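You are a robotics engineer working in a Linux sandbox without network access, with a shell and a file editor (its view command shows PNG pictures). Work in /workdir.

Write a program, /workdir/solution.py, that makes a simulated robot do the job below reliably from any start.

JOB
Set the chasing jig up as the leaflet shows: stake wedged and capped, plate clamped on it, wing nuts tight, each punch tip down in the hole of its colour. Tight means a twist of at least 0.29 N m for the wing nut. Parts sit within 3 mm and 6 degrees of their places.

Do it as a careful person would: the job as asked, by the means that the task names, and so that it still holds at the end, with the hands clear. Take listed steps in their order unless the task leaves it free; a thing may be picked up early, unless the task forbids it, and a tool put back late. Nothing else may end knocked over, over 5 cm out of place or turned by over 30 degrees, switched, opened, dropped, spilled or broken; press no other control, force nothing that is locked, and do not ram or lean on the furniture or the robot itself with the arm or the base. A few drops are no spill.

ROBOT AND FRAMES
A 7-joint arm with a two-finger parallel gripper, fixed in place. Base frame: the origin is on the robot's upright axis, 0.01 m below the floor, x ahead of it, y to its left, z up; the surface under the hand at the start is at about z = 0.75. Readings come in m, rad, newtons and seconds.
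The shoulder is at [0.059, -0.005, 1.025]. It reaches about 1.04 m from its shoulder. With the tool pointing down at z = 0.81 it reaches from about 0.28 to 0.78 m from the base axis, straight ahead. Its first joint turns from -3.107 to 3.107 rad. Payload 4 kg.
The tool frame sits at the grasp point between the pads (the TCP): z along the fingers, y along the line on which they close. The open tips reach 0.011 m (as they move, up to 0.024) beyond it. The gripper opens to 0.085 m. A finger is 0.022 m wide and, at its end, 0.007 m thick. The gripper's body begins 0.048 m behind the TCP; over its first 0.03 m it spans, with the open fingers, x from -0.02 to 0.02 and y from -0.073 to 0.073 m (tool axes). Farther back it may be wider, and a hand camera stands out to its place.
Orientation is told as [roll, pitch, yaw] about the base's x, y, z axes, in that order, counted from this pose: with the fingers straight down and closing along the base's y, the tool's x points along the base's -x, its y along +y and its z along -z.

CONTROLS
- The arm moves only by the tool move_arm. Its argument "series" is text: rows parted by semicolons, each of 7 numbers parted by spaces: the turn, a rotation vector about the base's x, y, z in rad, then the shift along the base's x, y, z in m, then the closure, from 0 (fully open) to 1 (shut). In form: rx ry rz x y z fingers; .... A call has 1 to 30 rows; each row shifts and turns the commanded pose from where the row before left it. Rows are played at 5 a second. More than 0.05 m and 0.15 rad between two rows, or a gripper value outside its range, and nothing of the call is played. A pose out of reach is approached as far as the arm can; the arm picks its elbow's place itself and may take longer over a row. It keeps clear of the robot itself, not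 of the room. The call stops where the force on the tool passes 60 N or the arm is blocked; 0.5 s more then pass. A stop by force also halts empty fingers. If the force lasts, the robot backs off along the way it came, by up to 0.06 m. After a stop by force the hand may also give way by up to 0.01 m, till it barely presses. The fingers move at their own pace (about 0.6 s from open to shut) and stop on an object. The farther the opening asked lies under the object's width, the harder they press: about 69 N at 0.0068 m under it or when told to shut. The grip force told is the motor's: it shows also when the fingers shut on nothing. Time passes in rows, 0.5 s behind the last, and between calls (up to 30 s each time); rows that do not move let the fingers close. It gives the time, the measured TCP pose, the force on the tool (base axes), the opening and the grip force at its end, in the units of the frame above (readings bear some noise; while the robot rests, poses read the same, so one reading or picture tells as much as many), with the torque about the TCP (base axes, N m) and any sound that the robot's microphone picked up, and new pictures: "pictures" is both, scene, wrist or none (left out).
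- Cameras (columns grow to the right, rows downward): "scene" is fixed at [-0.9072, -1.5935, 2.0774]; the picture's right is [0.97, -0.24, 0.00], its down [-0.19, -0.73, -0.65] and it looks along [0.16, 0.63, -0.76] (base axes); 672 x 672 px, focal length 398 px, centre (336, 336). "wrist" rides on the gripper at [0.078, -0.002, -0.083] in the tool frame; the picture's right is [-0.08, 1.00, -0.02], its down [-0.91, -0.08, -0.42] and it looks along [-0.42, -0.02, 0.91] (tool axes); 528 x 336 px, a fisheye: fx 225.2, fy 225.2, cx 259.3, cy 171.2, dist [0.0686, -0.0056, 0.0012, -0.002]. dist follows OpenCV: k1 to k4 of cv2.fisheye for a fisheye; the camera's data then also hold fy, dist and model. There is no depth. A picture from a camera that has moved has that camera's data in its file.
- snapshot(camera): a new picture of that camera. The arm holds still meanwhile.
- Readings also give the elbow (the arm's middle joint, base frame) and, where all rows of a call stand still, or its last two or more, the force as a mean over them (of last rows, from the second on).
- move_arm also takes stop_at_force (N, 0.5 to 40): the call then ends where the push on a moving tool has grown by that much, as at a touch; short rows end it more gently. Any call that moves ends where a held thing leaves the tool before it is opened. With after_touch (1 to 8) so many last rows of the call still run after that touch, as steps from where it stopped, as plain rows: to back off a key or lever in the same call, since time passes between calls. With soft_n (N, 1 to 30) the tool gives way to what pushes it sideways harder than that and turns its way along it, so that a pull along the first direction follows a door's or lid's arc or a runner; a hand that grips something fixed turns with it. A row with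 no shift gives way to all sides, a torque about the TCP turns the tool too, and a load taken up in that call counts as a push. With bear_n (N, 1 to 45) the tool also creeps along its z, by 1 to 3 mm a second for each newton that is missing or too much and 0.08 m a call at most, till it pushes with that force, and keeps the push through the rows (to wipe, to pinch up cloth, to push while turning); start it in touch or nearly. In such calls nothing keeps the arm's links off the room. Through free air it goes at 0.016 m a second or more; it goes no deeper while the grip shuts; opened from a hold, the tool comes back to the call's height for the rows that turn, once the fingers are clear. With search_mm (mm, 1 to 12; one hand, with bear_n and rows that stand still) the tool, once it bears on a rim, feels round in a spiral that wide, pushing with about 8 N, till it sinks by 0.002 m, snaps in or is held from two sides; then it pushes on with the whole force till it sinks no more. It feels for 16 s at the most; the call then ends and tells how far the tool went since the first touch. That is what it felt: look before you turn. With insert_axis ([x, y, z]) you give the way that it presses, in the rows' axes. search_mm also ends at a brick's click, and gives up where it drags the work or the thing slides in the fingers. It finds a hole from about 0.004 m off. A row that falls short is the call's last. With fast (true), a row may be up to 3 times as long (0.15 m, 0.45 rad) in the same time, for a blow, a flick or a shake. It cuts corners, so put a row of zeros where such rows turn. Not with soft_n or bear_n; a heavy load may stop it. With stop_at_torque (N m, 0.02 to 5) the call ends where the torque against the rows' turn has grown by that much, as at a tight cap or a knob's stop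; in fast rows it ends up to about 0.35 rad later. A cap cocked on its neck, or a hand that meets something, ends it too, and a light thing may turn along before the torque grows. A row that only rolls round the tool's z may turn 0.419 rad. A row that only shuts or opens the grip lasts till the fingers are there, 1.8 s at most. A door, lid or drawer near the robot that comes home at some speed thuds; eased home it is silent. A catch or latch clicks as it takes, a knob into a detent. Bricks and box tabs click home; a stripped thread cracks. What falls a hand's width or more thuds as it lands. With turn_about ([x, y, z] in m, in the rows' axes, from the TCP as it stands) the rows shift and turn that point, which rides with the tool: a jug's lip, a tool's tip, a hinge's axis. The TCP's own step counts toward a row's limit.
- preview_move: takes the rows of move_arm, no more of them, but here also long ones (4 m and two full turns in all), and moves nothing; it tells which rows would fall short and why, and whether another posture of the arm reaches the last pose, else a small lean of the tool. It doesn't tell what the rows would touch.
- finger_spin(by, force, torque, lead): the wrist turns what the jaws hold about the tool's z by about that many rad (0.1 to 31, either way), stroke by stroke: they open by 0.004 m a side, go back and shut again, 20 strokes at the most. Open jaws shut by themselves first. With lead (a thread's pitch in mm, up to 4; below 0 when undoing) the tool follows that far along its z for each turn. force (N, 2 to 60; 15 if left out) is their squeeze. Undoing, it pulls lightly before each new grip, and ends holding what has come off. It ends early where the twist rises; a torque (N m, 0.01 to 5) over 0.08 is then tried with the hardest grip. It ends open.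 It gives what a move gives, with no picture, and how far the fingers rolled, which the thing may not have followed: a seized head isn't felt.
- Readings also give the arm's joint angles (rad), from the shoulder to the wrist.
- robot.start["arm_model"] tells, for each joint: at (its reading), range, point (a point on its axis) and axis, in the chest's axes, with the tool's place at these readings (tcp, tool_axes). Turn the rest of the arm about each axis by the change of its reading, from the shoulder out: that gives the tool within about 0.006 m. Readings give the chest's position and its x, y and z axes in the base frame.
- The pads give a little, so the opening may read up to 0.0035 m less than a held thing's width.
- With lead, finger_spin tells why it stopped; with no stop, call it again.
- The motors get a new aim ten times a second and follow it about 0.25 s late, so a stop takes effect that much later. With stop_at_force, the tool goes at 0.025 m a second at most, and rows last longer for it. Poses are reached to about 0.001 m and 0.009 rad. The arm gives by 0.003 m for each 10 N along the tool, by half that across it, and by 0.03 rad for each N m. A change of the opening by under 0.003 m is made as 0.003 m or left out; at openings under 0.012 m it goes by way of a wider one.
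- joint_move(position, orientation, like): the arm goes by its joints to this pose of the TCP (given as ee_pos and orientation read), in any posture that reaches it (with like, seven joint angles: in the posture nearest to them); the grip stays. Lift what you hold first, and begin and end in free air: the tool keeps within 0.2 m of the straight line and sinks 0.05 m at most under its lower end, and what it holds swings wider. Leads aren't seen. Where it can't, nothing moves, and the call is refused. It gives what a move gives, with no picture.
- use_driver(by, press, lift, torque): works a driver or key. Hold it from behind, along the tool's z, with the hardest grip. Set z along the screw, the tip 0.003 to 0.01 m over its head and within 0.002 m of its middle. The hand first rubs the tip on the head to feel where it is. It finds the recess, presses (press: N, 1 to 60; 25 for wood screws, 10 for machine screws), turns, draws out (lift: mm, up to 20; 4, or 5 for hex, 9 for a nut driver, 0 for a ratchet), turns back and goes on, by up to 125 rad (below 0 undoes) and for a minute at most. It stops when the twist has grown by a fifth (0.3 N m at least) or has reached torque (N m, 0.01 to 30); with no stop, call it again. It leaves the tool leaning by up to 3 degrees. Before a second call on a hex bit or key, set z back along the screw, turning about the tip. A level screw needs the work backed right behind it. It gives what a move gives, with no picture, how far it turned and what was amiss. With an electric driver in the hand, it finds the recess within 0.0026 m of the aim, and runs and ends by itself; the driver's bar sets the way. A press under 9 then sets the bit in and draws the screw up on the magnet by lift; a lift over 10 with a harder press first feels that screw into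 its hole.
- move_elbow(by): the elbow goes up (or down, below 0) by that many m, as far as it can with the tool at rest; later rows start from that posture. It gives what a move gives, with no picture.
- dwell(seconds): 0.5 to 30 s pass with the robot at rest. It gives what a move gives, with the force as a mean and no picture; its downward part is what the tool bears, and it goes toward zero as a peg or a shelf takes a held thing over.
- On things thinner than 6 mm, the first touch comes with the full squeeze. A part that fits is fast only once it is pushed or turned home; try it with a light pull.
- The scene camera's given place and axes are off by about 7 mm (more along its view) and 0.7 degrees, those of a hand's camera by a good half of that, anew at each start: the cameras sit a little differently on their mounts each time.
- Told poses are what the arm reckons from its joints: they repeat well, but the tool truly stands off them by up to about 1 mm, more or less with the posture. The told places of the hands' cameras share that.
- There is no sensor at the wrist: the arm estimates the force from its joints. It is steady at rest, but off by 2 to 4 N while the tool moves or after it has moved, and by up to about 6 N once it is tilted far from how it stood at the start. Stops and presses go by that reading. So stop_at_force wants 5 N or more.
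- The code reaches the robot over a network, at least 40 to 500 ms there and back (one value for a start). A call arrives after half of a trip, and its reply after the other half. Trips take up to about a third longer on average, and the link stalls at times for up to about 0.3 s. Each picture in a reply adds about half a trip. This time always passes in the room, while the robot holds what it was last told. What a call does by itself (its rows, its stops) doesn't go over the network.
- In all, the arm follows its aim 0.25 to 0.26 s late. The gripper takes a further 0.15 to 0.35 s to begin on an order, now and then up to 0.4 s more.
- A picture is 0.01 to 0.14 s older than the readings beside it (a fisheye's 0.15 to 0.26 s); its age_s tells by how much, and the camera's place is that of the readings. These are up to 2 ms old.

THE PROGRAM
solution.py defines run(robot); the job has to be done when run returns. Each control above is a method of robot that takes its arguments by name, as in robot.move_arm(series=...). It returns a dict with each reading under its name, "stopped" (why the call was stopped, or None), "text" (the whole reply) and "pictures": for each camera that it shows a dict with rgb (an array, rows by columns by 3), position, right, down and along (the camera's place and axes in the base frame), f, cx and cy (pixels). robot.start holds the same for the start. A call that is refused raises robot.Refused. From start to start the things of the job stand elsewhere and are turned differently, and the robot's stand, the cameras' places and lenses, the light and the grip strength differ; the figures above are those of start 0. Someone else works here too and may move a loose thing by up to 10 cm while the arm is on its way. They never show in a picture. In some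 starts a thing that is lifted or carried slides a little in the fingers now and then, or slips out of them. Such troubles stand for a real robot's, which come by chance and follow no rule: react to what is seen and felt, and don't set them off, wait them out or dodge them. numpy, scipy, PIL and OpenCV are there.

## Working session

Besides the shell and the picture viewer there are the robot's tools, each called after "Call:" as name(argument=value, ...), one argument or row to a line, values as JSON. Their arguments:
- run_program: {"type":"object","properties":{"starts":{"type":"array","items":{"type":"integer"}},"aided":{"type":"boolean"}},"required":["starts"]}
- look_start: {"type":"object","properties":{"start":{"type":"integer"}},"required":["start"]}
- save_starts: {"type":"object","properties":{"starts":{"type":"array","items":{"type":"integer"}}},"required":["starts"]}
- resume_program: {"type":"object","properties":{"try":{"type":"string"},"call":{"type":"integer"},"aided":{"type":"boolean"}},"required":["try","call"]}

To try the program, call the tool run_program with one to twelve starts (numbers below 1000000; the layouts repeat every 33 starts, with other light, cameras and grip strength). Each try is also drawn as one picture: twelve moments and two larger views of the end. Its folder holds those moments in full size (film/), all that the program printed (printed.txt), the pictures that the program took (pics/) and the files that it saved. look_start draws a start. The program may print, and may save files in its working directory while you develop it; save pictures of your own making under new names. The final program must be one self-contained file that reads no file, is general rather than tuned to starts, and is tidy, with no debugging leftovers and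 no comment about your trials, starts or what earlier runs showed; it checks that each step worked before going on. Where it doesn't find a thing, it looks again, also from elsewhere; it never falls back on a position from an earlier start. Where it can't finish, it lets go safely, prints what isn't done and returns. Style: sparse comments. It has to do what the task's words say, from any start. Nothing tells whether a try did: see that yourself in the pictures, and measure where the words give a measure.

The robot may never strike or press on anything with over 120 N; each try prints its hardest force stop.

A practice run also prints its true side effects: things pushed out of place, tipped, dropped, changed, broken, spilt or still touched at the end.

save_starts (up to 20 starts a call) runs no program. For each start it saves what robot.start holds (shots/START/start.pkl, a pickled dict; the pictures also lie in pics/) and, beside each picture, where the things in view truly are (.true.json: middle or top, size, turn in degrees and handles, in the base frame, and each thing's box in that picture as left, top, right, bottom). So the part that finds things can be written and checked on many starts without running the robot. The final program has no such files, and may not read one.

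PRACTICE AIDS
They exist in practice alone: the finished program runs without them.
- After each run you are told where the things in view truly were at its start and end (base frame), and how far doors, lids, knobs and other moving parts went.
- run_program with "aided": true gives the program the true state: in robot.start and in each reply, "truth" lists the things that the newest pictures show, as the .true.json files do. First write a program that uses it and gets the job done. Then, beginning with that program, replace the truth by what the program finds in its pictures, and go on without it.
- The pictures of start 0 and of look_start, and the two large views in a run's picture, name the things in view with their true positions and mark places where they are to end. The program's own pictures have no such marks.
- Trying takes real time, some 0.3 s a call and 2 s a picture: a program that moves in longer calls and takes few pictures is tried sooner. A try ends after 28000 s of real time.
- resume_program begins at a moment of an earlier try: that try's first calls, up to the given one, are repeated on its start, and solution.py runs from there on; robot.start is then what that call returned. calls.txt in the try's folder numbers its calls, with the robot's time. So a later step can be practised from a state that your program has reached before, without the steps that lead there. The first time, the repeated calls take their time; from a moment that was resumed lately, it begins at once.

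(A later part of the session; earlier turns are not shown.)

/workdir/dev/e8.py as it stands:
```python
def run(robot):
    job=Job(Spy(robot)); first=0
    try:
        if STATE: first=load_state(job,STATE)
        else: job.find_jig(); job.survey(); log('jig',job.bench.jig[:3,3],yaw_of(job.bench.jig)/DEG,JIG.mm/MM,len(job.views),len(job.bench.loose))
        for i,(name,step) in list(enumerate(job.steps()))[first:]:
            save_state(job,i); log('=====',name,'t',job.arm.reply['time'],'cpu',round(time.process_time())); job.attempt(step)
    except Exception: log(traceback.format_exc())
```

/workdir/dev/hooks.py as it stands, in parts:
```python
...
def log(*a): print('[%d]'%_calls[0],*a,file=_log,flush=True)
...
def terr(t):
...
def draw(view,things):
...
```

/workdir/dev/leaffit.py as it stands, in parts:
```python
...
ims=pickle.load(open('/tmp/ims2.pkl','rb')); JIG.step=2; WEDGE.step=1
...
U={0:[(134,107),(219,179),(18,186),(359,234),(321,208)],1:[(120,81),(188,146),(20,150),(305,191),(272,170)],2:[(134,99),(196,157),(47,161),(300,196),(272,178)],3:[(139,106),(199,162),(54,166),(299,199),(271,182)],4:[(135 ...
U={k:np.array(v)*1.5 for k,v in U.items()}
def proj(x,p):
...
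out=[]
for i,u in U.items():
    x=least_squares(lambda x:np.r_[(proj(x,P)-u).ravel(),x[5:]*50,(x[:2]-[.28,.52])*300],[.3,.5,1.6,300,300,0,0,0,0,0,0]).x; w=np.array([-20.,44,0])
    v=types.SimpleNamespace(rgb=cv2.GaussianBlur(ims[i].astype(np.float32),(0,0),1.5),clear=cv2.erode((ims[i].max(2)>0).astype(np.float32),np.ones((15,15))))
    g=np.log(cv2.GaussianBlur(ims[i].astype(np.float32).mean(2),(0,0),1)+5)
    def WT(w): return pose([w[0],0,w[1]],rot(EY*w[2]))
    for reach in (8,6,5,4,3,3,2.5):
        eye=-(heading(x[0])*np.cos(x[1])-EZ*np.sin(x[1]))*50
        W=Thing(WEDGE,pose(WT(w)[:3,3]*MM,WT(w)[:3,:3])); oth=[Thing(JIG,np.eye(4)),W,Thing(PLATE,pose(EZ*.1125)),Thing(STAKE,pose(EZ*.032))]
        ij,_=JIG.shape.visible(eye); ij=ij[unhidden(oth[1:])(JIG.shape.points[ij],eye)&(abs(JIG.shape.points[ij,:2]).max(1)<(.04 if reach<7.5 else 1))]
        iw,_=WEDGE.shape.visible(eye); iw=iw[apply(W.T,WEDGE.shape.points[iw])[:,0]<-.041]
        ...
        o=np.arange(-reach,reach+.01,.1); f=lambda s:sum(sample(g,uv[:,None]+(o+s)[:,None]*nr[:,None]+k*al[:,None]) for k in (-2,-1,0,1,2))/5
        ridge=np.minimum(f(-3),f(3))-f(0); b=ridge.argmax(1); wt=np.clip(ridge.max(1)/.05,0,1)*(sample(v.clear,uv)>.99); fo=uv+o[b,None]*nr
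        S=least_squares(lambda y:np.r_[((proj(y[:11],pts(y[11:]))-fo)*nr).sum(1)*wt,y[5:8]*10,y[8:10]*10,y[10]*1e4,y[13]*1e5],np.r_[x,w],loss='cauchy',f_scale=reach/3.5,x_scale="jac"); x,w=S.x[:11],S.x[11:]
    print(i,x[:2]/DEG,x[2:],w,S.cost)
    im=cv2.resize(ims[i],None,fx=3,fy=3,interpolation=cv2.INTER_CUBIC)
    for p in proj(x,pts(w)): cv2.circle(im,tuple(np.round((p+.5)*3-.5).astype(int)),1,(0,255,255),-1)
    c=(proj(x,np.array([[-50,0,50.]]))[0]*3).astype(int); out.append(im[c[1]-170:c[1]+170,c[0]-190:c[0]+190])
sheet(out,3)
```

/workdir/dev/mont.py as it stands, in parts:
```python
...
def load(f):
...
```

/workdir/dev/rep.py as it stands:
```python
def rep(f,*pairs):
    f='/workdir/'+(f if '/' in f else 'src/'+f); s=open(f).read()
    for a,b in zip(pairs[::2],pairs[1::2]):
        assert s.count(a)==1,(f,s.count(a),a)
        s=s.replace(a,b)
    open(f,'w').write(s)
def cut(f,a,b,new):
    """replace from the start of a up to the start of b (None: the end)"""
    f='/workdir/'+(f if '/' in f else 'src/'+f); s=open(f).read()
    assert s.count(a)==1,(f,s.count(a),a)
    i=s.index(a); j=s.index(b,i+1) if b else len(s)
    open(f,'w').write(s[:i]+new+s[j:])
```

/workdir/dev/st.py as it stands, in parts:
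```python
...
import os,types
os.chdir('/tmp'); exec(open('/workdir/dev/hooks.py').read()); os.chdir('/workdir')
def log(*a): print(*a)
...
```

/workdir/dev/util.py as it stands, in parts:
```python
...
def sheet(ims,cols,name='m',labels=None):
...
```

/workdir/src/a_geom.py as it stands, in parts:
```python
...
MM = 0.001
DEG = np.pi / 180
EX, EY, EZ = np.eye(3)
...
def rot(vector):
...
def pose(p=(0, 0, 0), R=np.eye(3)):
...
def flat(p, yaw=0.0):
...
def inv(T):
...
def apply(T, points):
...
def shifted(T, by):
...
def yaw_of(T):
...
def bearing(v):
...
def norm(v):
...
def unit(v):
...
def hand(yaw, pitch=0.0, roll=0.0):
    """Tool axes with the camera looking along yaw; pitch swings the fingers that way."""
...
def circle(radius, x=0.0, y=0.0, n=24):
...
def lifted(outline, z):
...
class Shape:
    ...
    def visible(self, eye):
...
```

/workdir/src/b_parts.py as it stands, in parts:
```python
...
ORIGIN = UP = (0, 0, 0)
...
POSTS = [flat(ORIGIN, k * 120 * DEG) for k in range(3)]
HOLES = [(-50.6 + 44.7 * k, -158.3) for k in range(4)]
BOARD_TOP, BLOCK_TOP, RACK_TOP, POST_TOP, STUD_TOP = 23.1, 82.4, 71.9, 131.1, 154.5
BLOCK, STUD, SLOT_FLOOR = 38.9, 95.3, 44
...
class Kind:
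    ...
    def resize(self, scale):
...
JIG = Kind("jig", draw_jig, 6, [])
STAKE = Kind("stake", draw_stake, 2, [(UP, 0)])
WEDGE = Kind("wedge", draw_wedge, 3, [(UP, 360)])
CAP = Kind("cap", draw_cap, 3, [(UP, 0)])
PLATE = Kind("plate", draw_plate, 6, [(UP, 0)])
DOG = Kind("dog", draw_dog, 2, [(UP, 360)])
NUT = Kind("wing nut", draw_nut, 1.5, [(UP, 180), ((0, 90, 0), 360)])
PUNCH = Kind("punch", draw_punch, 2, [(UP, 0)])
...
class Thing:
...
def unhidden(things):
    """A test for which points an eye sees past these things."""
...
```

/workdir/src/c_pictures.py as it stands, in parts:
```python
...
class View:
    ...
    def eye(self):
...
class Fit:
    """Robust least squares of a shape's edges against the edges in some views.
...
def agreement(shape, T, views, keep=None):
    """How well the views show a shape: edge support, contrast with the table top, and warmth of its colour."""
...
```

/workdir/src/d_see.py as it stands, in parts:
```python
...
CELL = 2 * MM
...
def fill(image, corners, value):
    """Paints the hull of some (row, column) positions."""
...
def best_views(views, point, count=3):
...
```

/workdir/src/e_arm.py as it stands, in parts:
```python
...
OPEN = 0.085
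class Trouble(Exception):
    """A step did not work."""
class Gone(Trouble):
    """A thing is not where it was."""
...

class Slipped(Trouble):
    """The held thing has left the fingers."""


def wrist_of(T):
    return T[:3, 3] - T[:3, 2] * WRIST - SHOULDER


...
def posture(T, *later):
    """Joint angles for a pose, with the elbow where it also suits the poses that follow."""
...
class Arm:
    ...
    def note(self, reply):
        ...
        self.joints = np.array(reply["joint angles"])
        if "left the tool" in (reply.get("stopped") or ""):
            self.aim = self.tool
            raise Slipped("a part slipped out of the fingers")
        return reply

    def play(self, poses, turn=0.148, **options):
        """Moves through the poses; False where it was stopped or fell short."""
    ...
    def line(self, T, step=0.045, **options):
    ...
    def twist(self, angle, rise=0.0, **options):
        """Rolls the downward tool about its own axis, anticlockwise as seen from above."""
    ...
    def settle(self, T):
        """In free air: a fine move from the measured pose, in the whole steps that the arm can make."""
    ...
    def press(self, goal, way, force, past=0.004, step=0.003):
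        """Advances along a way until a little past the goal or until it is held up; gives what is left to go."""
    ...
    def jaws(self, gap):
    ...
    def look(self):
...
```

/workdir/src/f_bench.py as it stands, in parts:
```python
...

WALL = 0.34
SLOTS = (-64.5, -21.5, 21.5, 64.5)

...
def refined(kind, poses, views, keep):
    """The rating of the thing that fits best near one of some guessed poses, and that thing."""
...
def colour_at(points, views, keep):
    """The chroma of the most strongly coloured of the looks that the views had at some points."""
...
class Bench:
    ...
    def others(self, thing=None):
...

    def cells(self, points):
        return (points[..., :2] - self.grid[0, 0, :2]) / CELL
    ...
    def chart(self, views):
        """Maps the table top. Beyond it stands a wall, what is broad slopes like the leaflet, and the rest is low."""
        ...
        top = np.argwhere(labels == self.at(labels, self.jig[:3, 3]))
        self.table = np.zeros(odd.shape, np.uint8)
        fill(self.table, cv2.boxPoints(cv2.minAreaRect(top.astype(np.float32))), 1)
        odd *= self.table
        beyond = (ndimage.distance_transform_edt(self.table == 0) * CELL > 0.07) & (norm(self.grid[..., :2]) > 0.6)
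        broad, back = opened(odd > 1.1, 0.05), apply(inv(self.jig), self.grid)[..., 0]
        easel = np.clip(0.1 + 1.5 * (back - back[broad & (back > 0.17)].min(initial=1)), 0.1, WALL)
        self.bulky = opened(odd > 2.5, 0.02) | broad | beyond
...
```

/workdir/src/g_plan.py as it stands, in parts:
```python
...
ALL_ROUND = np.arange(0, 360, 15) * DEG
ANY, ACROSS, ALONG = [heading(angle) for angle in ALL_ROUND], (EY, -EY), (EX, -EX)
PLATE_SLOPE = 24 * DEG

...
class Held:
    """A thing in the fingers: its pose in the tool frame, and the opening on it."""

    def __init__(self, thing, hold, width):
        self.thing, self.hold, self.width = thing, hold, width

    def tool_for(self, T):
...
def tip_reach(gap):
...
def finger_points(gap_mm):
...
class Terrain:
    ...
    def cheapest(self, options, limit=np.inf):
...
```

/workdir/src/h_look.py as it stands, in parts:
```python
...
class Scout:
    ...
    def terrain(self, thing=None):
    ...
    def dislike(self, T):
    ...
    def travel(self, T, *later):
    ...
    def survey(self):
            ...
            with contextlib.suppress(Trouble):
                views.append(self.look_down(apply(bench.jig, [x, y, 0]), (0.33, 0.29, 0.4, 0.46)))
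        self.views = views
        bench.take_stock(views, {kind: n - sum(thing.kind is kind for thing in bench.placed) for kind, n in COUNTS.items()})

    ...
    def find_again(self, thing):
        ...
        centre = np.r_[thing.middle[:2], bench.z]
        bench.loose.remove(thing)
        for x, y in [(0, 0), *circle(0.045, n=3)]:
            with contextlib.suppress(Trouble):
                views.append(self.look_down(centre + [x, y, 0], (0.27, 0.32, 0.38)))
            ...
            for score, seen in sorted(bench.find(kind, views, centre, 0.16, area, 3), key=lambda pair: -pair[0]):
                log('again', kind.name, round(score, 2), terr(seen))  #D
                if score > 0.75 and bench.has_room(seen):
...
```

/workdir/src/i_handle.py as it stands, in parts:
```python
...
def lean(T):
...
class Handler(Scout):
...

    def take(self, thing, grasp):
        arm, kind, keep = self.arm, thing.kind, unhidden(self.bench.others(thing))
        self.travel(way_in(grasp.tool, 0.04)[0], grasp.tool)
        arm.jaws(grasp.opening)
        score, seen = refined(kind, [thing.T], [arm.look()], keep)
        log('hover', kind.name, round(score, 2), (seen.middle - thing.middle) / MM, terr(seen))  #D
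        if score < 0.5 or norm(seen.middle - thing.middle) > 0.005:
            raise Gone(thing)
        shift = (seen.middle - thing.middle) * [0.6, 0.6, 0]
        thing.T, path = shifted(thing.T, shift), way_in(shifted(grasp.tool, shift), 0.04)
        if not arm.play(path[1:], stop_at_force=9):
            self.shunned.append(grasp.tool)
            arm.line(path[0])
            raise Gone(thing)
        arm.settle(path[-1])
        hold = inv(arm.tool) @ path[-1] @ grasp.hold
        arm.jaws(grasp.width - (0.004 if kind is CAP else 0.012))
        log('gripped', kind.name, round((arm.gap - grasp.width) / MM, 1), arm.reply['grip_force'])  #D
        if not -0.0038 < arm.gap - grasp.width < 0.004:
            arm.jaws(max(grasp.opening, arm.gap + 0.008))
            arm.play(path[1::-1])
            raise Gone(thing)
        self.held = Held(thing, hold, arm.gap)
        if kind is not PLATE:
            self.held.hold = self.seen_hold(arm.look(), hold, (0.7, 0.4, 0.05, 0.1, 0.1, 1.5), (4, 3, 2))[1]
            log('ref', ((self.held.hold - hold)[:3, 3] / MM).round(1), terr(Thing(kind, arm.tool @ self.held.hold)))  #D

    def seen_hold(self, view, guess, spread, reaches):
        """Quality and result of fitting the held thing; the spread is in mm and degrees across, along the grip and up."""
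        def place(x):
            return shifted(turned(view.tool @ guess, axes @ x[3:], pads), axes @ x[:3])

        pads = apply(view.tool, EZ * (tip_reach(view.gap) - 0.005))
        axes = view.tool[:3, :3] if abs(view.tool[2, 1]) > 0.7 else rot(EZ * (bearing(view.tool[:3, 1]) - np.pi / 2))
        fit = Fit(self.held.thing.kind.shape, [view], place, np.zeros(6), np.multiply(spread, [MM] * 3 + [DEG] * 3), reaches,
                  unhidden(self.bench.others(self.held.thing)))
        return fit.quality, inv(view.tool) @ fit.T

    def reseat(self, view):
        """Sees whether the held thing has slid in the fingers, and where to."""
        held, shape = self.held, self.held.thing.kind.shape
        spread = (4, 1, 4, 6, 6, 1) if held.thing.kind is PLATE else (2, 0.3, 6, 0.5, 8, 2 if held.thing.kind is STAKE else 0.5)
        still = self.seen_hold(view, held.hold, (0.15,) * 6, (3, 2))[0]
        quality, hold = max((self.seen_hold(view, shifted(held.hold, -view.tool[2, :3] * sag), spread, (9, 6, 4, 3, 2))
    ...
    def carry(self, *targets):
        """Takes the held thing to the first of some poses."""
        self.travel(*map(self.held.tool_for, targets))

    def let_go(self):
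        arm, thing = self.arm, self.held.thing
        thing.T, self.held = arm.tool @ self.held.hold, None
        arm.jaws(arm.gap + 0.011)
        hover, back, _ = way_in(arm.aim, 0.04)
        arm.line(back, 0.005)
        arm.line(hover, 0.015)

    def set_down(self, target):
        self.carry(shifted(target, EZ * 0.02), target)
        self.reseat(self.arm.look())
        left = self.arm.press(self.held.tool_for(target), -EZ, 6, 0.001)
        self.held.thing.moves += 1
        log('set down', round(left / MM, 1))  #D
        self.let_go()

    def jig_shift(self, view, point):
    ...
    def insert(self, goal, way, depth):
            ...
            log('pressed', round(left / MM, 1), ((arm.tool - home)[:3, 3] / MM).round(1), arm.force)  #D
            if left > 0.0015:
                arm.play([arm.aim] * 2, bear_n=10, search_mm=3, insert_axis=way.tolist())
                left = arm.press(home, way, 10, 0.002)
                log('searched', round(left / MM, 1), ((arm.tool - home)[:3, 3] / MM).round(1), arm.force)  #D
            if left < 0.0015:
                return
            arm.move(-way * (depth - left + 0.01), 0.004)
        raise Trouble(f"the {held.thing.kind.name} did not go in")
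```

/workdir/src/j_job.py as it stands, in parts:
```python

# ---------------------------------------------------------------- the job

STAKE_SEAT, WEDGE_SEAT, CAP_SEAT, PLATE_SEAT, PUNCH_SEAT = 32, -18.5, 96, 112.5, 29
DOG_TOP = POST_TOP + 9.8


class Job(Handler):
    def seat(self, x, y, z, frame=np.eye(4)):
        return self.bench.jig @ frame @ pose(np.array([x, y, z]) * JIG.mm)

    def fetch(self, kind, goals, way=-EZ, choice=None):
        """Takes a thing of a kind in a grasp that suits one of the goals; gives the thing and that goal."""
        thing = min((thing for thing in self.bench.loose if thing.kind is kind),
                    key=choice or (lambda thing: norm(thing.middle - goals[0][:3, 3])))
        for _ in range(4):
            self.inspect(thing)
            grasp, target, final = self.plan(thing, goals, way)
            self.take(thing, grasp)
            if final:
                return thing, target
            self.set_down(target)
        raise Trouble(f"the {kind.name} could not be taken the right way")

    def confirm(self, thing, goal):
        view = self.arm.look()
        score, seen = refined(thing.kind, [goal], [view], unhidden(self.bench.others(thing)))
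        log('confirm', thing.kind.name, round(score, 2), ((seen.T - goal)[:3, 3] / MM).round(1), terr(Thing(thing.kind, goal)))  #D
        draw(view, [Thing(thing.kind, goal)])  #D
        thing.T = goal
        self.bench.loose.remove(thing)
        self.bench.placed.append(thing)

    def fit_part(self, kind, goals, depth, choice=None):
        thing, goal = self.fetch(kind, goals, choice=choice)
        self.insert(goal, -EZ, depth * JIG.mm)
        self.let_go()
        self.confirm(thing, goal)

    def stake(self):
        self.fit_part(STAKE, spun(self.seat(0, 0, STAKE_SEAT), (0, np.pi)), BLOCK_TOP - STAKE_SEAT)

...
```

View /workdir/pics/m.png

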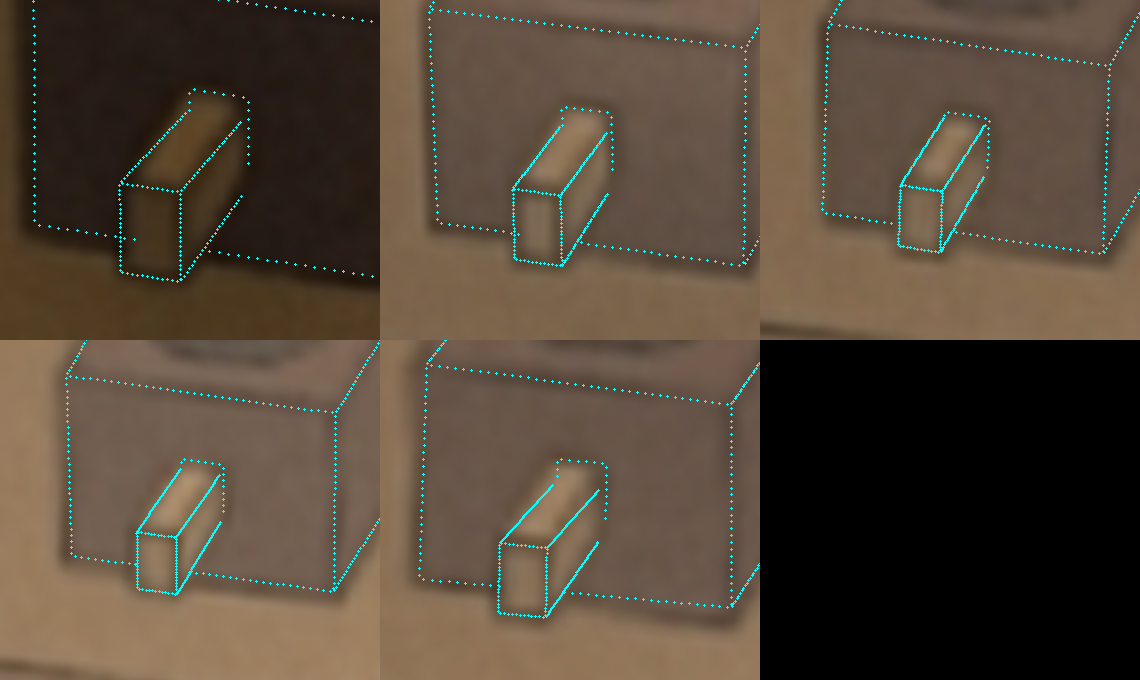

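```bash
cd /workdir && python3 - <<'EOF'
exec(open('/workdir/dev/rep.py').read())
rep('dev/leaffit.py','&(abs(JIG.shape.points[ij,:2]).max(1)<(.04 if reach<7.5 else 1))]','&(JIG.shape.points[ij,2]<.12)&((JIG.shape.face1*JIG.shape.face2).sum(1)[ij]<.9)]','y[10]*1e4','y[10]*3','(8,6,5,4,3,3,2.5)','(10,9,8,7,6,5,4,4,3,3)',
'mean(2),(0,0),1)','mean(2),(0,0),1.4)','np.minimum(f(-3),f(3))-f(0)','np.minimum(f(-6),f(6))-f(0)',',x_scale="jac"','',
"ij,_=JIG.shape.visible(eye)","ij,_=JIG.shape.visible(eye); ij=ij[(JIG.shape.points[ij,0]<.05)|(JIG.shape.points[ij,1]<-.1)]",
"out.append(im[c[1]-170:c[1]+170,c[0]-190:c[0]+190])","out.append(cv2.resize(im[100:1100],None,fx=.4,fy=.4,interpolation=cv2.INTER_AREA))","astype(int)),1,","astype(int)),2,","sheet(out,3)","sheet(out[:4],2)")
EOF
python3 dev/leaffit.py
```

```text
0 [24.6572 38.7721] [  1.7445 296.3714 234.031   -0.0176  -0.1706  -0.2017   0.0599  -0.2902   0.428 ] [-7.5696 33.6852  0.    ] 415.7888699821067
1 [18.805  31.7338] [  1.3991 249.9944 210.3718  -0.0424  -0.0066   0.0047   0.0534   0.1949   0.2328] [-18.1313  42.6656  -0.    ] 597.0903768669148
2 [20.8725 32.535 ] [  1.2154 267.7408 226.564   -0.0263  -0.0458  -0.0423   0.0726   0.2005   0.7054] [-14.3457  40.7702   0.    ] 590.1856451258583
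3 [21.9012 33.0915] [  1.1802 273.6533 228.6434  -0.0217  -0.0639  -0.0572   0.1299   0.0415   0.7343] [-13.3211  39.8577  -0.    ] 551.4239623783227
4 [18.6788 33.5866] [  1.3841 272.4075 213.8896  -0.0244  -0.0558  -0.0241   0.0676   0.1184   0.4258] [-16.4678  42.1534   0.    ] 601.7111222766929
```

View /workdir/pics/m.png

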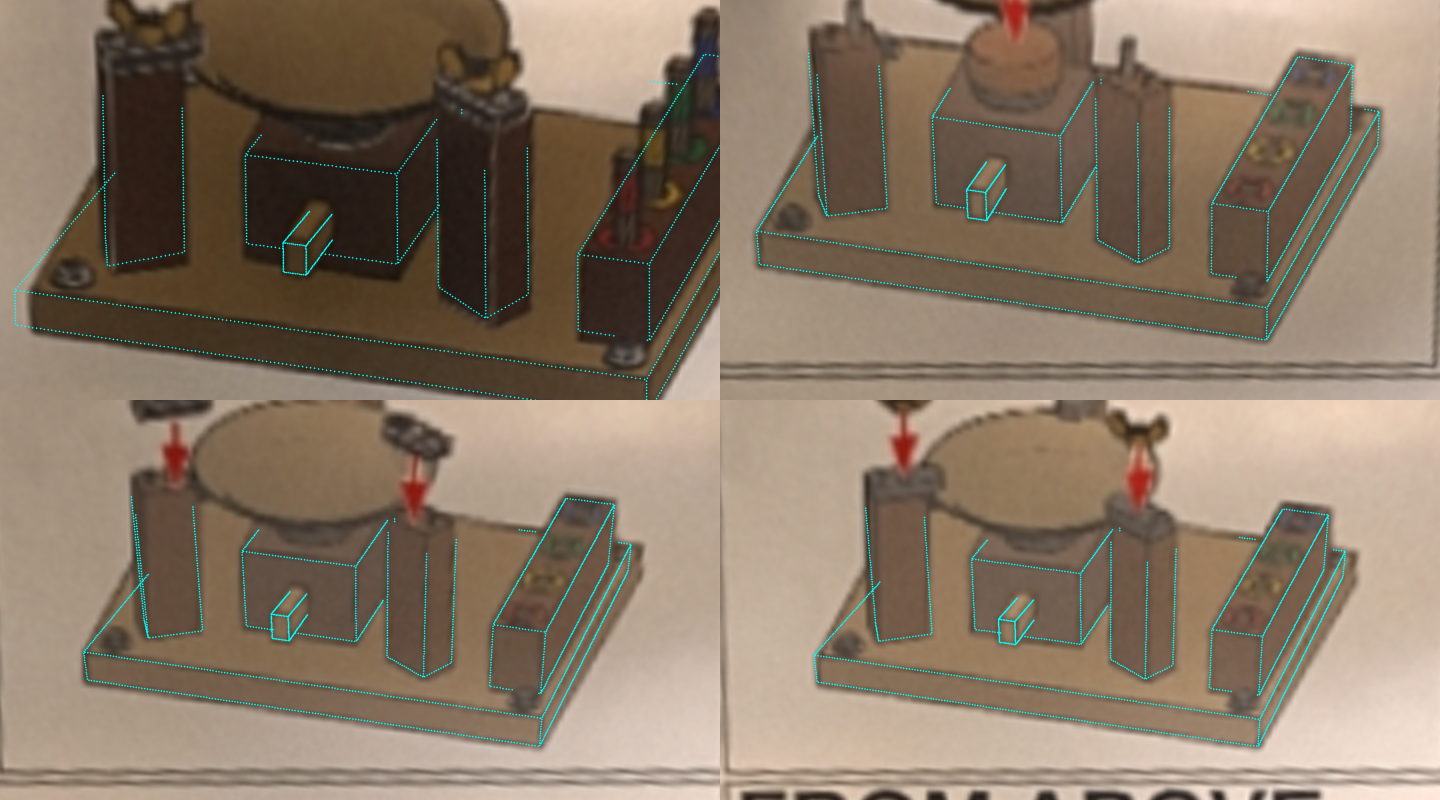

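```bash
cd /workdir && python3 - <<'EOF'
exec(open('/workdir/dev/rep.py').read())
rep('dev/leaffit.py','U={k:np.array(v)*1.5 for k,v in U.items()}','''E={1:np.array([659,111])/1.2+[0,33.3],2:np.array([643,144])/1.2+[0,33.3],3:np.array([637,152])/1.2+[0,33.3],4:np.array([380,94])*1.5}
U={k:np.vstack([np.array(U[k])*1.5,E[k]]) for k in E}; P=np.vstack([P,(134.8,-184.1,23.1)])
old=pickle.load(open('/tmp/ims.pkl','rb')); ims+=[old[1],old[3]]
U[6]=np.array([(168,247),(279,342),(15,346),(462,414),(413,388),(567,248)]); U[7]=np.array([(218,237),(324,327),(68,335),(494,393),(450,368),(593,236)])''','y[10]*3','y[10]*1e4','x[5:]*50,(x[:2]-[.28,.52])*300','x[5:10]*10,x[10]*1e4','(10,9,8,7,6,5,4,4,3,3)','(6,5,4,4,3,3)')
EOF
python3 dev/leaffit.py
```

```text
1 [17.9283 34.9371] [  1.4182 248.487  203.7502  -0.0132  -0.0045  -0.0399  -0.0443   0.1373   0.    ] [-19.7929  44.9912   0.    ] 547.7400734886838
2 [18.8566 35.7018] [  1.2741 265.6374 221.1218  -0.0188  -0.034   -0.0464  -0.0704   0.0671   0.    ] [-19.0244  44.3858   0.    ] 531.732120620297
3 [19.3299 36.0408] [  1.2334 271.0707 224.3152  -0.0294  -0.0391  -0.0416  -0.0591   0.0758   0.    ] [-18.3821  44.5395  -0.    ] 511.7903192612074
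4 [17.2333 34.4597] [  1.4143 270.8898 212.1211   0.0009  -0.0362  -0.0409  -0.0599   0.0427   0.    ] [-20.7418  45.203    0.    ] 571.6828435861642
6 [15.9394 31.0029] [  1.4868 239.2251 334.8844   0.0083  -0.0197   0.0036  -0.0428   0.1449   0.    ] [-21.7655  44.9709   0.    ] 442.39065960746984
7 [17.0274 32.9186] [  1.4256 286.2431 316.5141   0.0083  -0.0415  -0.045   -0.0042   0.1426   0.    ] [-20.149   44.5409   0.    ] 465.63055630314324
```

View /workdir/pics/m.png

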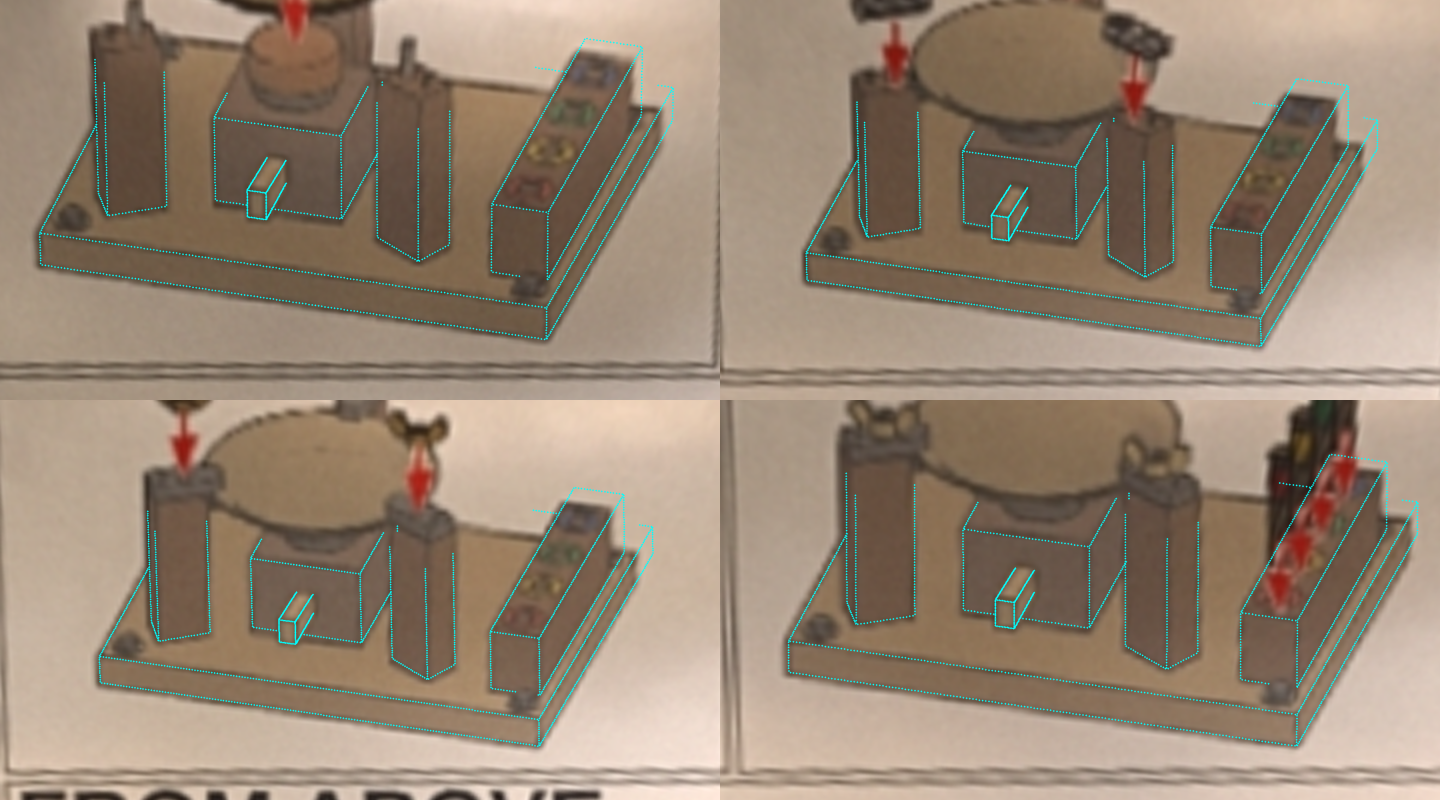

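```bash
cd /workdir && sed -i 's/y\[10\]\*1e4/y[10]*3/; s/x\[10\]\*1e4/(x[10]-.4)*30/; s/(6,5,4,4,3,3)/(7,7,6,6,5,4,4,3,3)/; s/sheet(out\[:4\],2)/sheet([out[0],out[4]],2)/' dev/leaffit.py; python3 dev/leaffit.py
```

```text
1 [18.8236 31.7264] [  1.3989 250.053  210.3842  -0.0434  -0.0062   0.0055   0.0545   0.1978   0.2347] [-18.1247  42.6187  -0.    ] 599.7906551272797
2 [19.2689 31.6688] [  1.2557 266.2372 228.1061  -0.0302  -0.0366  -0.0097   0.0556   0.0404   0.2621] [-17.2649  41.9576   0.    ] 594.5656682589262
3 [21.8893 33.0834] [  1.1803 273.6064 228.6382  -0.0216  -0.0639  -0.0571   0.128    0.0382   0.7352] [-13.3599  39.8315  -0.    ] 550.2301077835667
4 [18.4657 32.414 ] [  1.4058 272.5802 216.4858  -0.0365  -0.0498  -0.0012   0.038    0.1287   0.2099] [-17.5527  42.6621   0.    ] 603.9649924230702
6 [17.6924 31.0078] [  1.4838 242.0542 334.1454  -0.0145  -0.0186   0.0028  -0.0067   0.1825   0.154 ] [-18.782   42.5847   0.    ] 419.06865792013537
7 [17.3837 32.5391] [  1.4213 286.6333 317.1295   0.0029  -0.0409  -0.0415   0.006    0.1805   0.0754] [-19.1788  43.6277   0.    ] 465.5315307396572
```

View /workdir/pics/m.png

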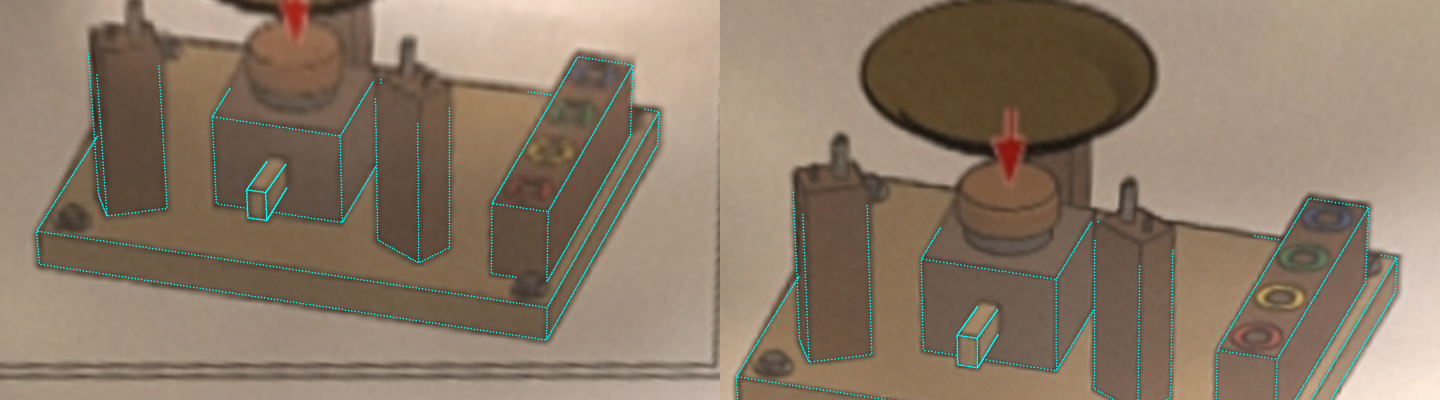

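```bash
cd /workdir && python3 - <<'EOF'
exec(open('/workdir/dev/rep.py').read())
cut('e_arm.py','class Slipped','def wrist_of','')
cut('e_arm.py','        if "left the tool" in','        return reply\n\n    def play','')
rep('f_bench.py','WALL = 0.34\n','WALL, EASEL = 1.0, 0.34\n','0.1, WALL)','0.1, EASEL)',
'''        self.table = np.zeros(odd.shape, np.uint8)
        fill(self.table, cv2.boxPoints(cv2.minAreaRect(top.astype(np.float32))), 1)
''','''        corners = cv2.boxPoints(cv2.minAreaRect(top.astype(np.float32)))
        self.table, aisle = np.zeros((2, *odd.shape), np.uint8)
        fill(self.table, corners, 1)
        fill(aisle, np.vstack([corners, corners - self.jig[:2, 0] / CELL]), 1)
''','(ndimage.distance_transform_edt(self.table == 0) * CELL > 0.07) & (norm(self.grid[..., :2]) > 0.6)','(ndimage.distance_transform_edt(aisle == 0) * CELL > 0.07) & (norm(self.grid[..., :2]) > 0.6)')
rep('g_plan.py','PLATE_SLOPE = 24','PLATE_SLOPE = 20')
rep('h_look.py','''(0.33, 0.29, 0.4, 0.46)))
''','''(0.33, 0.29, 0.4, 0.46)))
                bench.chart(self.views + views)
''')
cut('i_handle.py','    def take(self','    def seen_hold','''    def take(self, thing, grasp):
        arm, kind, keep = self.arm, thing.kind, unhidden(self.bench.others(thing))
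        self.travel(way_in(grasp.tool, 0.04)[0], grasp.tool)
        arm.jaws(grasp.opening)
        score, seen = refined(kind, [thing.T], [arm.look()], keep)
        log('hover', kind.name, round(score, 2), ((seen.middle - thing.middle) / MM).round(1), terr(seen))  #D
        if score < 0.4 or norm(seen.middle - thing.middle) > 0.005:
            self.shunned.append(grasp.tool)
            raise Gone(thing)
        shift = (seen.middle - thing.middle) * [0.6, 0.6, 0]
        thing.T, path = shifted(thing.T, shift), way_in(shifted(grasp.tool, shift), 0.04)
        if not (arm.play(path[1:], stop_at_force=9) and self.pinch(thing, grasp._replace(tool=path[-1]))):
            self.shunned.append(grasp.tool)
            arm.play(way_in(arm.aim, 0.04)[1::-1])
            raise Trouble(f"the {kind.name} was not gripped")
        if kind is not PLATE:
            hold = self.held.hold  #D
            self.held.hold = self.seen_hold(arm.look(), self.held.hold, (0.7, 0.4, 0.05, 0.1, 0.1, 1.5), (4, 3, 2))[1]
            self.held.ref = (_calls[0], hold)  #D
            log('ref', ((self.held.hold - hold)[:3, 3] / MM).round(1), terr(Thing(kind, arm.tool @ self.held.hold)))  #D
        arm.move(EZ * (0.055 if kind is PUNCH else 0.015), 0.008)
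        self.check_grip()

    def pinch(self, thing, grasp):
        """Shuts the fingers on a thing, feeling for the table first where they must reach right down to it."""
        arm = self.arm
        arm.settle(grasp.tool)
        if apply(grasp.tool, finger_points(round(grasp.width / MM)))[:, 2].min() < self.bench.z + MM:
            arm.jaws(grasp.width + 0.008)
            arm.move(-EZ * 0.006, 0.001, stop_at_force=5)
            log('touch', round((arm.tool - grasp.tool)[2, 3] / MM, 1), arm.force)  #D
        hold = inv(arm.tool) @ grasp.tool @ grasp.hold
        arm.jaws(grasp.width - (0.005 if thing.kind is CAP else 0.012))
        log('gripped', thing.kind.name, round((arm.gap - grasp.width) / MM, 1), arm.reply['grip_force'], 'lean', round(lean(arm.tool) / DEG))  #D
        if abs(arm.gap - grasp.width) < 0.0038:
            self.held = Held(thing, hold, arm.gap, arm.tool)
        else:
            arm.jaws(max(grasp.opening, arm.gap + 0.008))
        return self.held

    def check_grip(self):
        arm, held = self.arm, self.held
        if "left the tool" in (arm.reply["stopped"] or "") or arm.gap < max(held.width - 0.004, 0.0005):
            raise Trouble(f"the {held.thing.kind.name} slipped")

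''')
rep('g_plan.py','''its pose in the tool frame, and the opening on it."""

    def __init__(self, thing, hold, width):
        self.thing, self.hold, self.width = thing, hold, width''','''its pose in the tool frame, the opening on it, and where the tool took it."""

    def __init__(self, thing, hold, width, taken_at):
        self.thing, self.hold, self.width, self.taken_at = thing, hold, width, taken_at
        self.origin = thing.T''')
rep('i_handle.py','''        held, shape = self.held, self.held.thing.kind.shape
        spread = (4, 1, 4, 6, 6, 1) if held.thing.kind is PLATE else (2,''','''        self.check_grip()
        held = self.held
        keep_case(self, view)  #D
        spread = (2,''','(0.15,) * 6','(0.3,) * 6',
'''        self.travel(*map(self.held.tool_for, targets))
''','''        self.travel(*map(self.held.tool_for, targets))

    def put_back(self):
        """Returns whatever is still in the fingers to where it was taken."""
        arm, held = self.arm, self.held
        arm.play([arm.aim] * 3)
        if arm.gap < OPEN * (1 - arm.closure) + (0.0015 if arm.closure < 1 else 0.0005):
            held.thing.T, self.held = arm.tool @ held.hold, None
            log('DROPPED', held.thing.kind.name, 'at', held.thing.middle - self.bench.z * EZ, 'from', held.origin[:2, 3])  #D
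            raise Gone(held.thing)
        if held.thing.kind is PUNCH:
            self.insert(held.origin, -EZ, 45 * PUNCH.mm)
        else:
            self.travel(shifted(held.taken_at, EZ * 0.04), held.taken_at)
            arm.press(held.taken_at, -EZ, 6, 0)
        self.let_go()
        held.thing.T = held.origin
''','''            if left > 0.0015:
                arm.play''','''            self.check_grip()
            if left > 0.0015:
                arm.play''','''            if left < 0.0015:
                return
''','''                self.check_grip()
            if left < 0.0015:
                return
''')
open('/workdir/src/j_job.py','w').write('''

# ---------------------------------------------------------------- the job

STAKE_SEAT, WEDGE_SEAT, CAP_SEAT, PLATE_SEAT, PUNCH_SEAT = 32, -19, 96, 112.5, 29
DOG_TOP, HUB = POST_TOP + 9.8, 14.8
TIGHT = 0.6
TRIES = 7


class Job(Handler):
    def seat(self, x, y, z, frame=np.eye(4)):
        return self.bench.jig @ frame @ pose(np.array([x, y, z]) * JIG.mm)

    def nearest(self, things, kind, T):
        things = [thing for thing in things if thing.kind is kind]
        if not things:
            self.survey()
            raise Trouble(f"no {kind.name} was found")
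        return min(things, key=lambda thing: norm(thing.middle - T[:3, 3]))

    def fetch(self, thing, goals, way=-EZ):
        """Takes a thing in a grasp that suits one of the goals, and gives that goal."""
        for _ in range(4):
            self.inspect(thing)
            grasp, target, final = self.plan(thing, goals, way)
            self.take(thing, grasp)
            if final:
                return target
            self.set_down(target)
        raise Trouble(f"the {thing.kind.name} could not be taken the right way")

    def confirm(self, thing, goal):
        """Checks that a thing sits in its place, with further looks if the first leaves doubt."""
        bench, view = self.bench, self.arm.look()
        for _ in range(3):
            score, seen = refined(thing.kind, [goal], [view], unhidden(bench.others(thing)))
            log('confirm', thing.kind.name, round(score, 2), ((seen.T - goal)[:3, 3] / MM).round(1), terr(Thing(thing.kind, goal)))  #D
            draw(view, [Thing(thing.kind, goal)])  #D
            if score > 0.45 and norm((seen.T - goal)[:3, 3]) < 0.003:
                thing.T = goal
                return bench.file(thing, bench.placed)
            self.shunned.append(view.tool)
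            view = self.look_at(apply(goal, thing.kind.middle), (0.19, 0.24), lambda ray: 8 * (ray[2] + 0.75) ** 2, thing)
        raise Trouble(f"the {thing.kind.name} is not in its place")

    def fit_part(self, kind, goals, depth):
        self.fit_thing(self.nearest(self.bench.loose, kind, goals[0]), goals, depth)

    def fit_thing(self, thing, goals, depth):
        goal = self.fetch(thing, goals)
        self.insert(goal, -EZ, depth * JIG.mm)
        self.let_go()
        self.confirm(thing, goal)

    def push(self, thing, options, past, force):
        """Pushes a thing with the side of the shut fingers; an option is a cost, the point to end at, and the way."""
        arm, moves = self.arm, []
        for (cost, end, way), yaw, tilt in itertools.product(options, (0, np.pi), np.arange(-10, 41, 10) * DEG):
            R = rot(EZ * bearing(way)) @ rot(-EY * tilt) @ hand(yaw)
            T = pose(end - R @ [0.011 * np.sign(R[:, 0] @ way), 0, tip_reach(0)], R)
            cost += abs(tilt - (10 * DEG if thing.kind is WEDGE else 0)) * 3 + self.dislike(T)
            moves.append((cost, [(shifted(T, way * by), 0, 1) for by in (0.004, -0.026)], (T, way)))
        _, move = self.terrain(thing).cheapest(moves)
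        if not move:
            raise Trouble(f"there is no room to push the {thing.kind.name}")
        T, way = move
        arm.jaws(0)
        self.travel(shifted(T, -way * 0.026), T)
        arm.settle(shifted(T, -way * 0.025))
        left = arm.press(T, way, force, past, 0.002)
        log('pushed', thing.kind.name, round(left / MM, 1), arm.force, 'lean', round(lean(T) / DEG))  #D
        arm.move(-way * 0.015)
        arm.move(EZ * 0.04)
        arm.jaws(0.06)
        return left

    def stake(self):
        self.fit_part(STAKE, spun(self.seat(0, 0, STAKE_SEAT), (0, np.pi)), BLOCK_TOP - STAKE_SEAT)

    def feed_wedge(self):
        goal, way = self.seat(-34, 0, SLOT_FLOOR + 1), self.bench.jig[:3, 0]
        wedge = self.nearest(self.bench.loose, WEDGE, goal)
        self.fetch(wedge, [goal], way)
        self.insert(goal, unit(way - 0.035 * EZ), 66 * JIG.mm)
        self.let_go()
        self.bench.file(wedge, self.bench.placed)

    def drive_wedge(self):
        goal = self.seat(WEDGE_SEAT, 0, SLOT_FLOOR)
        wedge = self.nearest(self.bench.placed, WEDGE, goal)
        if self.push(wedge, [(0, apply(goal, np.array([-60.5, 0, 9]) * JIG.mm), goal[:3, 0])], 0.012, 9) > 0.004:
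            raise Trouble("the wedge did not go home")
        self.confirm(wedge, goal)

    def cap(self):
        self.fit_part(CAP, spun(self.seat(0, 0, CAP_SEAT), ALL_ROUND), 9)

    def lay_plate(self):
        goals = spun(self.seat(0, 0, PLATE_SEAT), ALL_ROUND)
        plate = self.nearest(self.bench.loose, PLATE, goals[0])
        goal = self.fetch(plate, goals)
        self.carry(shifted(goal, EZ * 0.05), goal)
        keep_case(self, self.arm.look())  #D
        log('plate', terr(Thing(PLATE, self.arm.tool @ self.held.hold)), self.arm.gap, self.arm.tool[:3, 2])  #D
        self.check_grip()
        left = self.arm.press(self.held.tool_for(goal), -EZ, 6, 0.0)
        log('plate down', round(left / MM, 1), self.arm.force)  #D
        if left > 0.012:
            raise Trouble("the plate did not come down on the cap")
        self.let_go()
        self.bench.file(plate, self.bench.placed)

    def centre_plate(self):
        bench, goal = self.bench, self.seat(0, 0, PLATE_SEAT)
        plate = self.nearest(bench.placed, PLATE, goal)
        for tolerance in np.array([1.2, 1.4, 1.6, 2, 2.4]) * MM:
            self.arm.jaws(OPEN)
            view = self.look_down(goal[:3, 3], (0.22, 0.26))
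            score, seen = refined(PLATE, [shifted(goal, by) for by in (ORIGIN, *lifted(circle(0.006, n=6), 0))],
                                  [view], unhidden(bench.others(plate)))
            off, plate.T = (seen.T - goal)[:3, 3], seen.T
            log('plate at', round(score, 2), (off / MM).round(1), terr(seen))  #D
            if score < 0.5:
                break
            if norm(off) < tolerance:
                return
            self.push(plate, [(20 * (1 + unit(off) @ way), goal[:3, 3] + (EZ * 11 - way * 79.2) * JIG.mm, way) for way in ANY], 0, 8)
        raise Trouble("the plate is not centred")

    def dog(self, post):
        self.fit_part(DOG, [self.seat(STUD, 0, POST_TOP, post)], STUD_TOP - POST_TOP)

    def nut_on_stud(self, nut, view, post):
        """Sees how a nut on its stud is turned, and gives its height above the dog."""
        seat, keep = self.seat(STUD, 0, DOG_TOP, post), unhidden(self.bench.others(nut))
        poses = [Fit(NUT.shape, [view], lambda x: seat @ flat(x[:3], x[3]), [0, 0, height, yaw],
                     [0.0002, 0.0002, 0.004, 0.2], (6, 4, 3, 2), keep).T for height in (0, 0.004, 0.008) for yaw in ALL_ROUND[:12]]
        score, T = max(((agreement(NUT.shape, T, [view], keep)[0], T) for T in poses), key=lambda pair: pair[0])
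        log('on stud', round(score, 2), ((T - seat)[:3, 3] / MM).round(1), terr(Thing(NUT, T)))  #D
        draw(view, [Thing(NUT, T)])  #D
        if score < 0.35:
            raise Trouble("the wing nut is not seen on its stud")
        nut.T = T
        return (T - seat)[2, 3]

    def start_nut(self, post):
        goals = spun(self.seat(STUD, 0, STUD_TOP - 4, post), ALL_ROUND)
        nut = self.nearest(self.bench.loose, NUT, goals[0])
        self.fetch(nut, goals)
        self.insert(min(goals, key=lambda T: abs(posture(self.held.tool_for(T))[6] - 1.5)), -EZ, 4 * JIG.mm)
        self.arm.twist(-np.pi, bear_n=4, stop_at_torque=0.5)
        self.let_go()
        self.nut_on_stud(nut, self.arm.look(), post)
        self.bench.file(nut, self.bench.placed)

    def tighten_nut(self, post):
        """Turns a nut by its hub in half turns; once it bites, the pads' edges drive the wings."""
        arm, wide = self.arm, 39 * NUT.mm + 0.012
        spot = self.seat(STUD, 0, DOG_TOP + 3, post)[:3, 3] + EZ * tip_reach(HUB * NUT.mm)
        nut = self.nearest(self.bench.placed, NUT, pose(spot))
        first = (yaw_of(nut.T) - bearing(spot)) % np.pi
        T = pose(spot, hand(bearing(spot) + np.pi / 2 + first))
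        arm.jaws(wide)
        self.travel(shifted(T, EZ * 0.03), T)
        height = self.nut_on_stud(nut, arm.look(), post)
        if abs(nut.T[:3, 0] @ T[:3, 0]) > 0.2 or not arm.line(T, stop_at_force=9):
            raise Trouble("the fingers did not get round the wing nut")
        for stroke in [first] + [np.pi] * 20:
            arm.settle(pose(spot, hand(bearing(-arm.tool[:3, 0]))))
            arm.jaws(0.004)
            free = arm.twist(-stroke, stop_at_torque=0.4)
            log('stroke', round(stroke, 1), free, arm.reply['torque'][2], round(arm.gap / MM, 1), arm.joints[[0, 6]])  #D
            if not free or arm.reply["torque"][2] > 0.3:
                break
            arm.jaws(wide)
            arm.twist(np.pi)
        twists = [0, 0]
        while min(twists[-2:]) < TIGHT and len(twists) < 20:
            arm.twist(-3 * DEG)
            twists.append(arm.reply["torque"][2])
        log('twists', twists)  #D
        arm.jaws(wide)
        arm.move(EZ * 0.03)
        if self.nut_on_stud(nut, arm.look(), post) > 0.002 or min(twists[-2:]) < TIGHT:
            raise Trouble("the wing nut is not tight")

    def punch(self, hole):
        def mismatch(thing):
            views = [view for view in best_views(self.views, thing.middle, 8) if unit(view.eye - thing.middle)[2] < 0.85]
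            band = colour_at(apply(thing.T, np.outer([72, 76, 80], EZ) * JIG.mm), views, unhidden([]))
            return norm(unit(band) - unit(self.ring_colours[hole]))

        punch = min((thing for thing in self.bench.loose if thing.kind is PUNCH), key=mismatch)
        self.fit_thing(punch, spun(self.seat(*HOLES[hole], PUNCH_SEAT), ALL_ROUND), RACK_TOP - PUNCH_SEAT)

    def steps(self):
        steps = [("stake", self.stake), ("wedge in", self.feed_wedge), ("wedge home", self.drive_wedge),
                 ("cap", self.cap), ("plate on", self.lay_plate), ("plate centred", self.centre_plate)]
        steps += [(f"dog {i}", functools.partial(self.dog, post)) for i, post in enumerate(POSTS, 1)]
        for i, post in enumerate(POSTS, 1):
            steps += [(f"wing nut {i} on", functools.partial(self.start_nut, post)),
                      (f"wing nut {i} tight", functools.partial(self.tighten_nut, post))]
        return steps + [(f"punch {i + 1}", functools.partial(self.punch, i)) for i in range(len(HOLES))]

    def attempt(self, step):
        trouble = None
        for _ in range(TRIES):
            try:
                if self.held:
                    self.put_back()
                if isinstance(trouble, Gone):
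                    self.find_again(trouble.thing)
                return step()
            except Trouble as error:
                trouble = error
                log('TROUBLE', error)  #D
        raise trouble
''')
rep('f_bench.py','''    def cells(self''','''    def file(self, thing, among):
        """Lists a thing among the placed or the loose ones."""
        for things in (self.placed, self.loose):
            things[:] = [other for other in things if other is not thing]
        among.append(thing)

    def cells(self''')
rep('h_look.py','''        bench.loose.remove(thing)
''','''        bench.loose.remove(thing)
        self.arm.jaws(OPEN)
''',"log('again', kind.name, round(score, 2), terr(seen))","score > 0.65 and log('again', kind.name, round(score, 2), terr(seen))")
open('/workdir/dev/hooks.py','a').write('''
def keep_case(job,view):
    h=job.held
    pickle.dump(dict(s=JIG.mm/MM,kind=h.thing.kind.name,hold=h.hold,ref=getattr(h,'ref',None),n=view.n,others=[(t.kind.name,t.T) for t in job.bench.others(h.thing)]),open('c%04d.pkl'%view.n,'wb'))
''')
EOF
dev/exp.sh dev/e8.py
```

```text
(no output)
```

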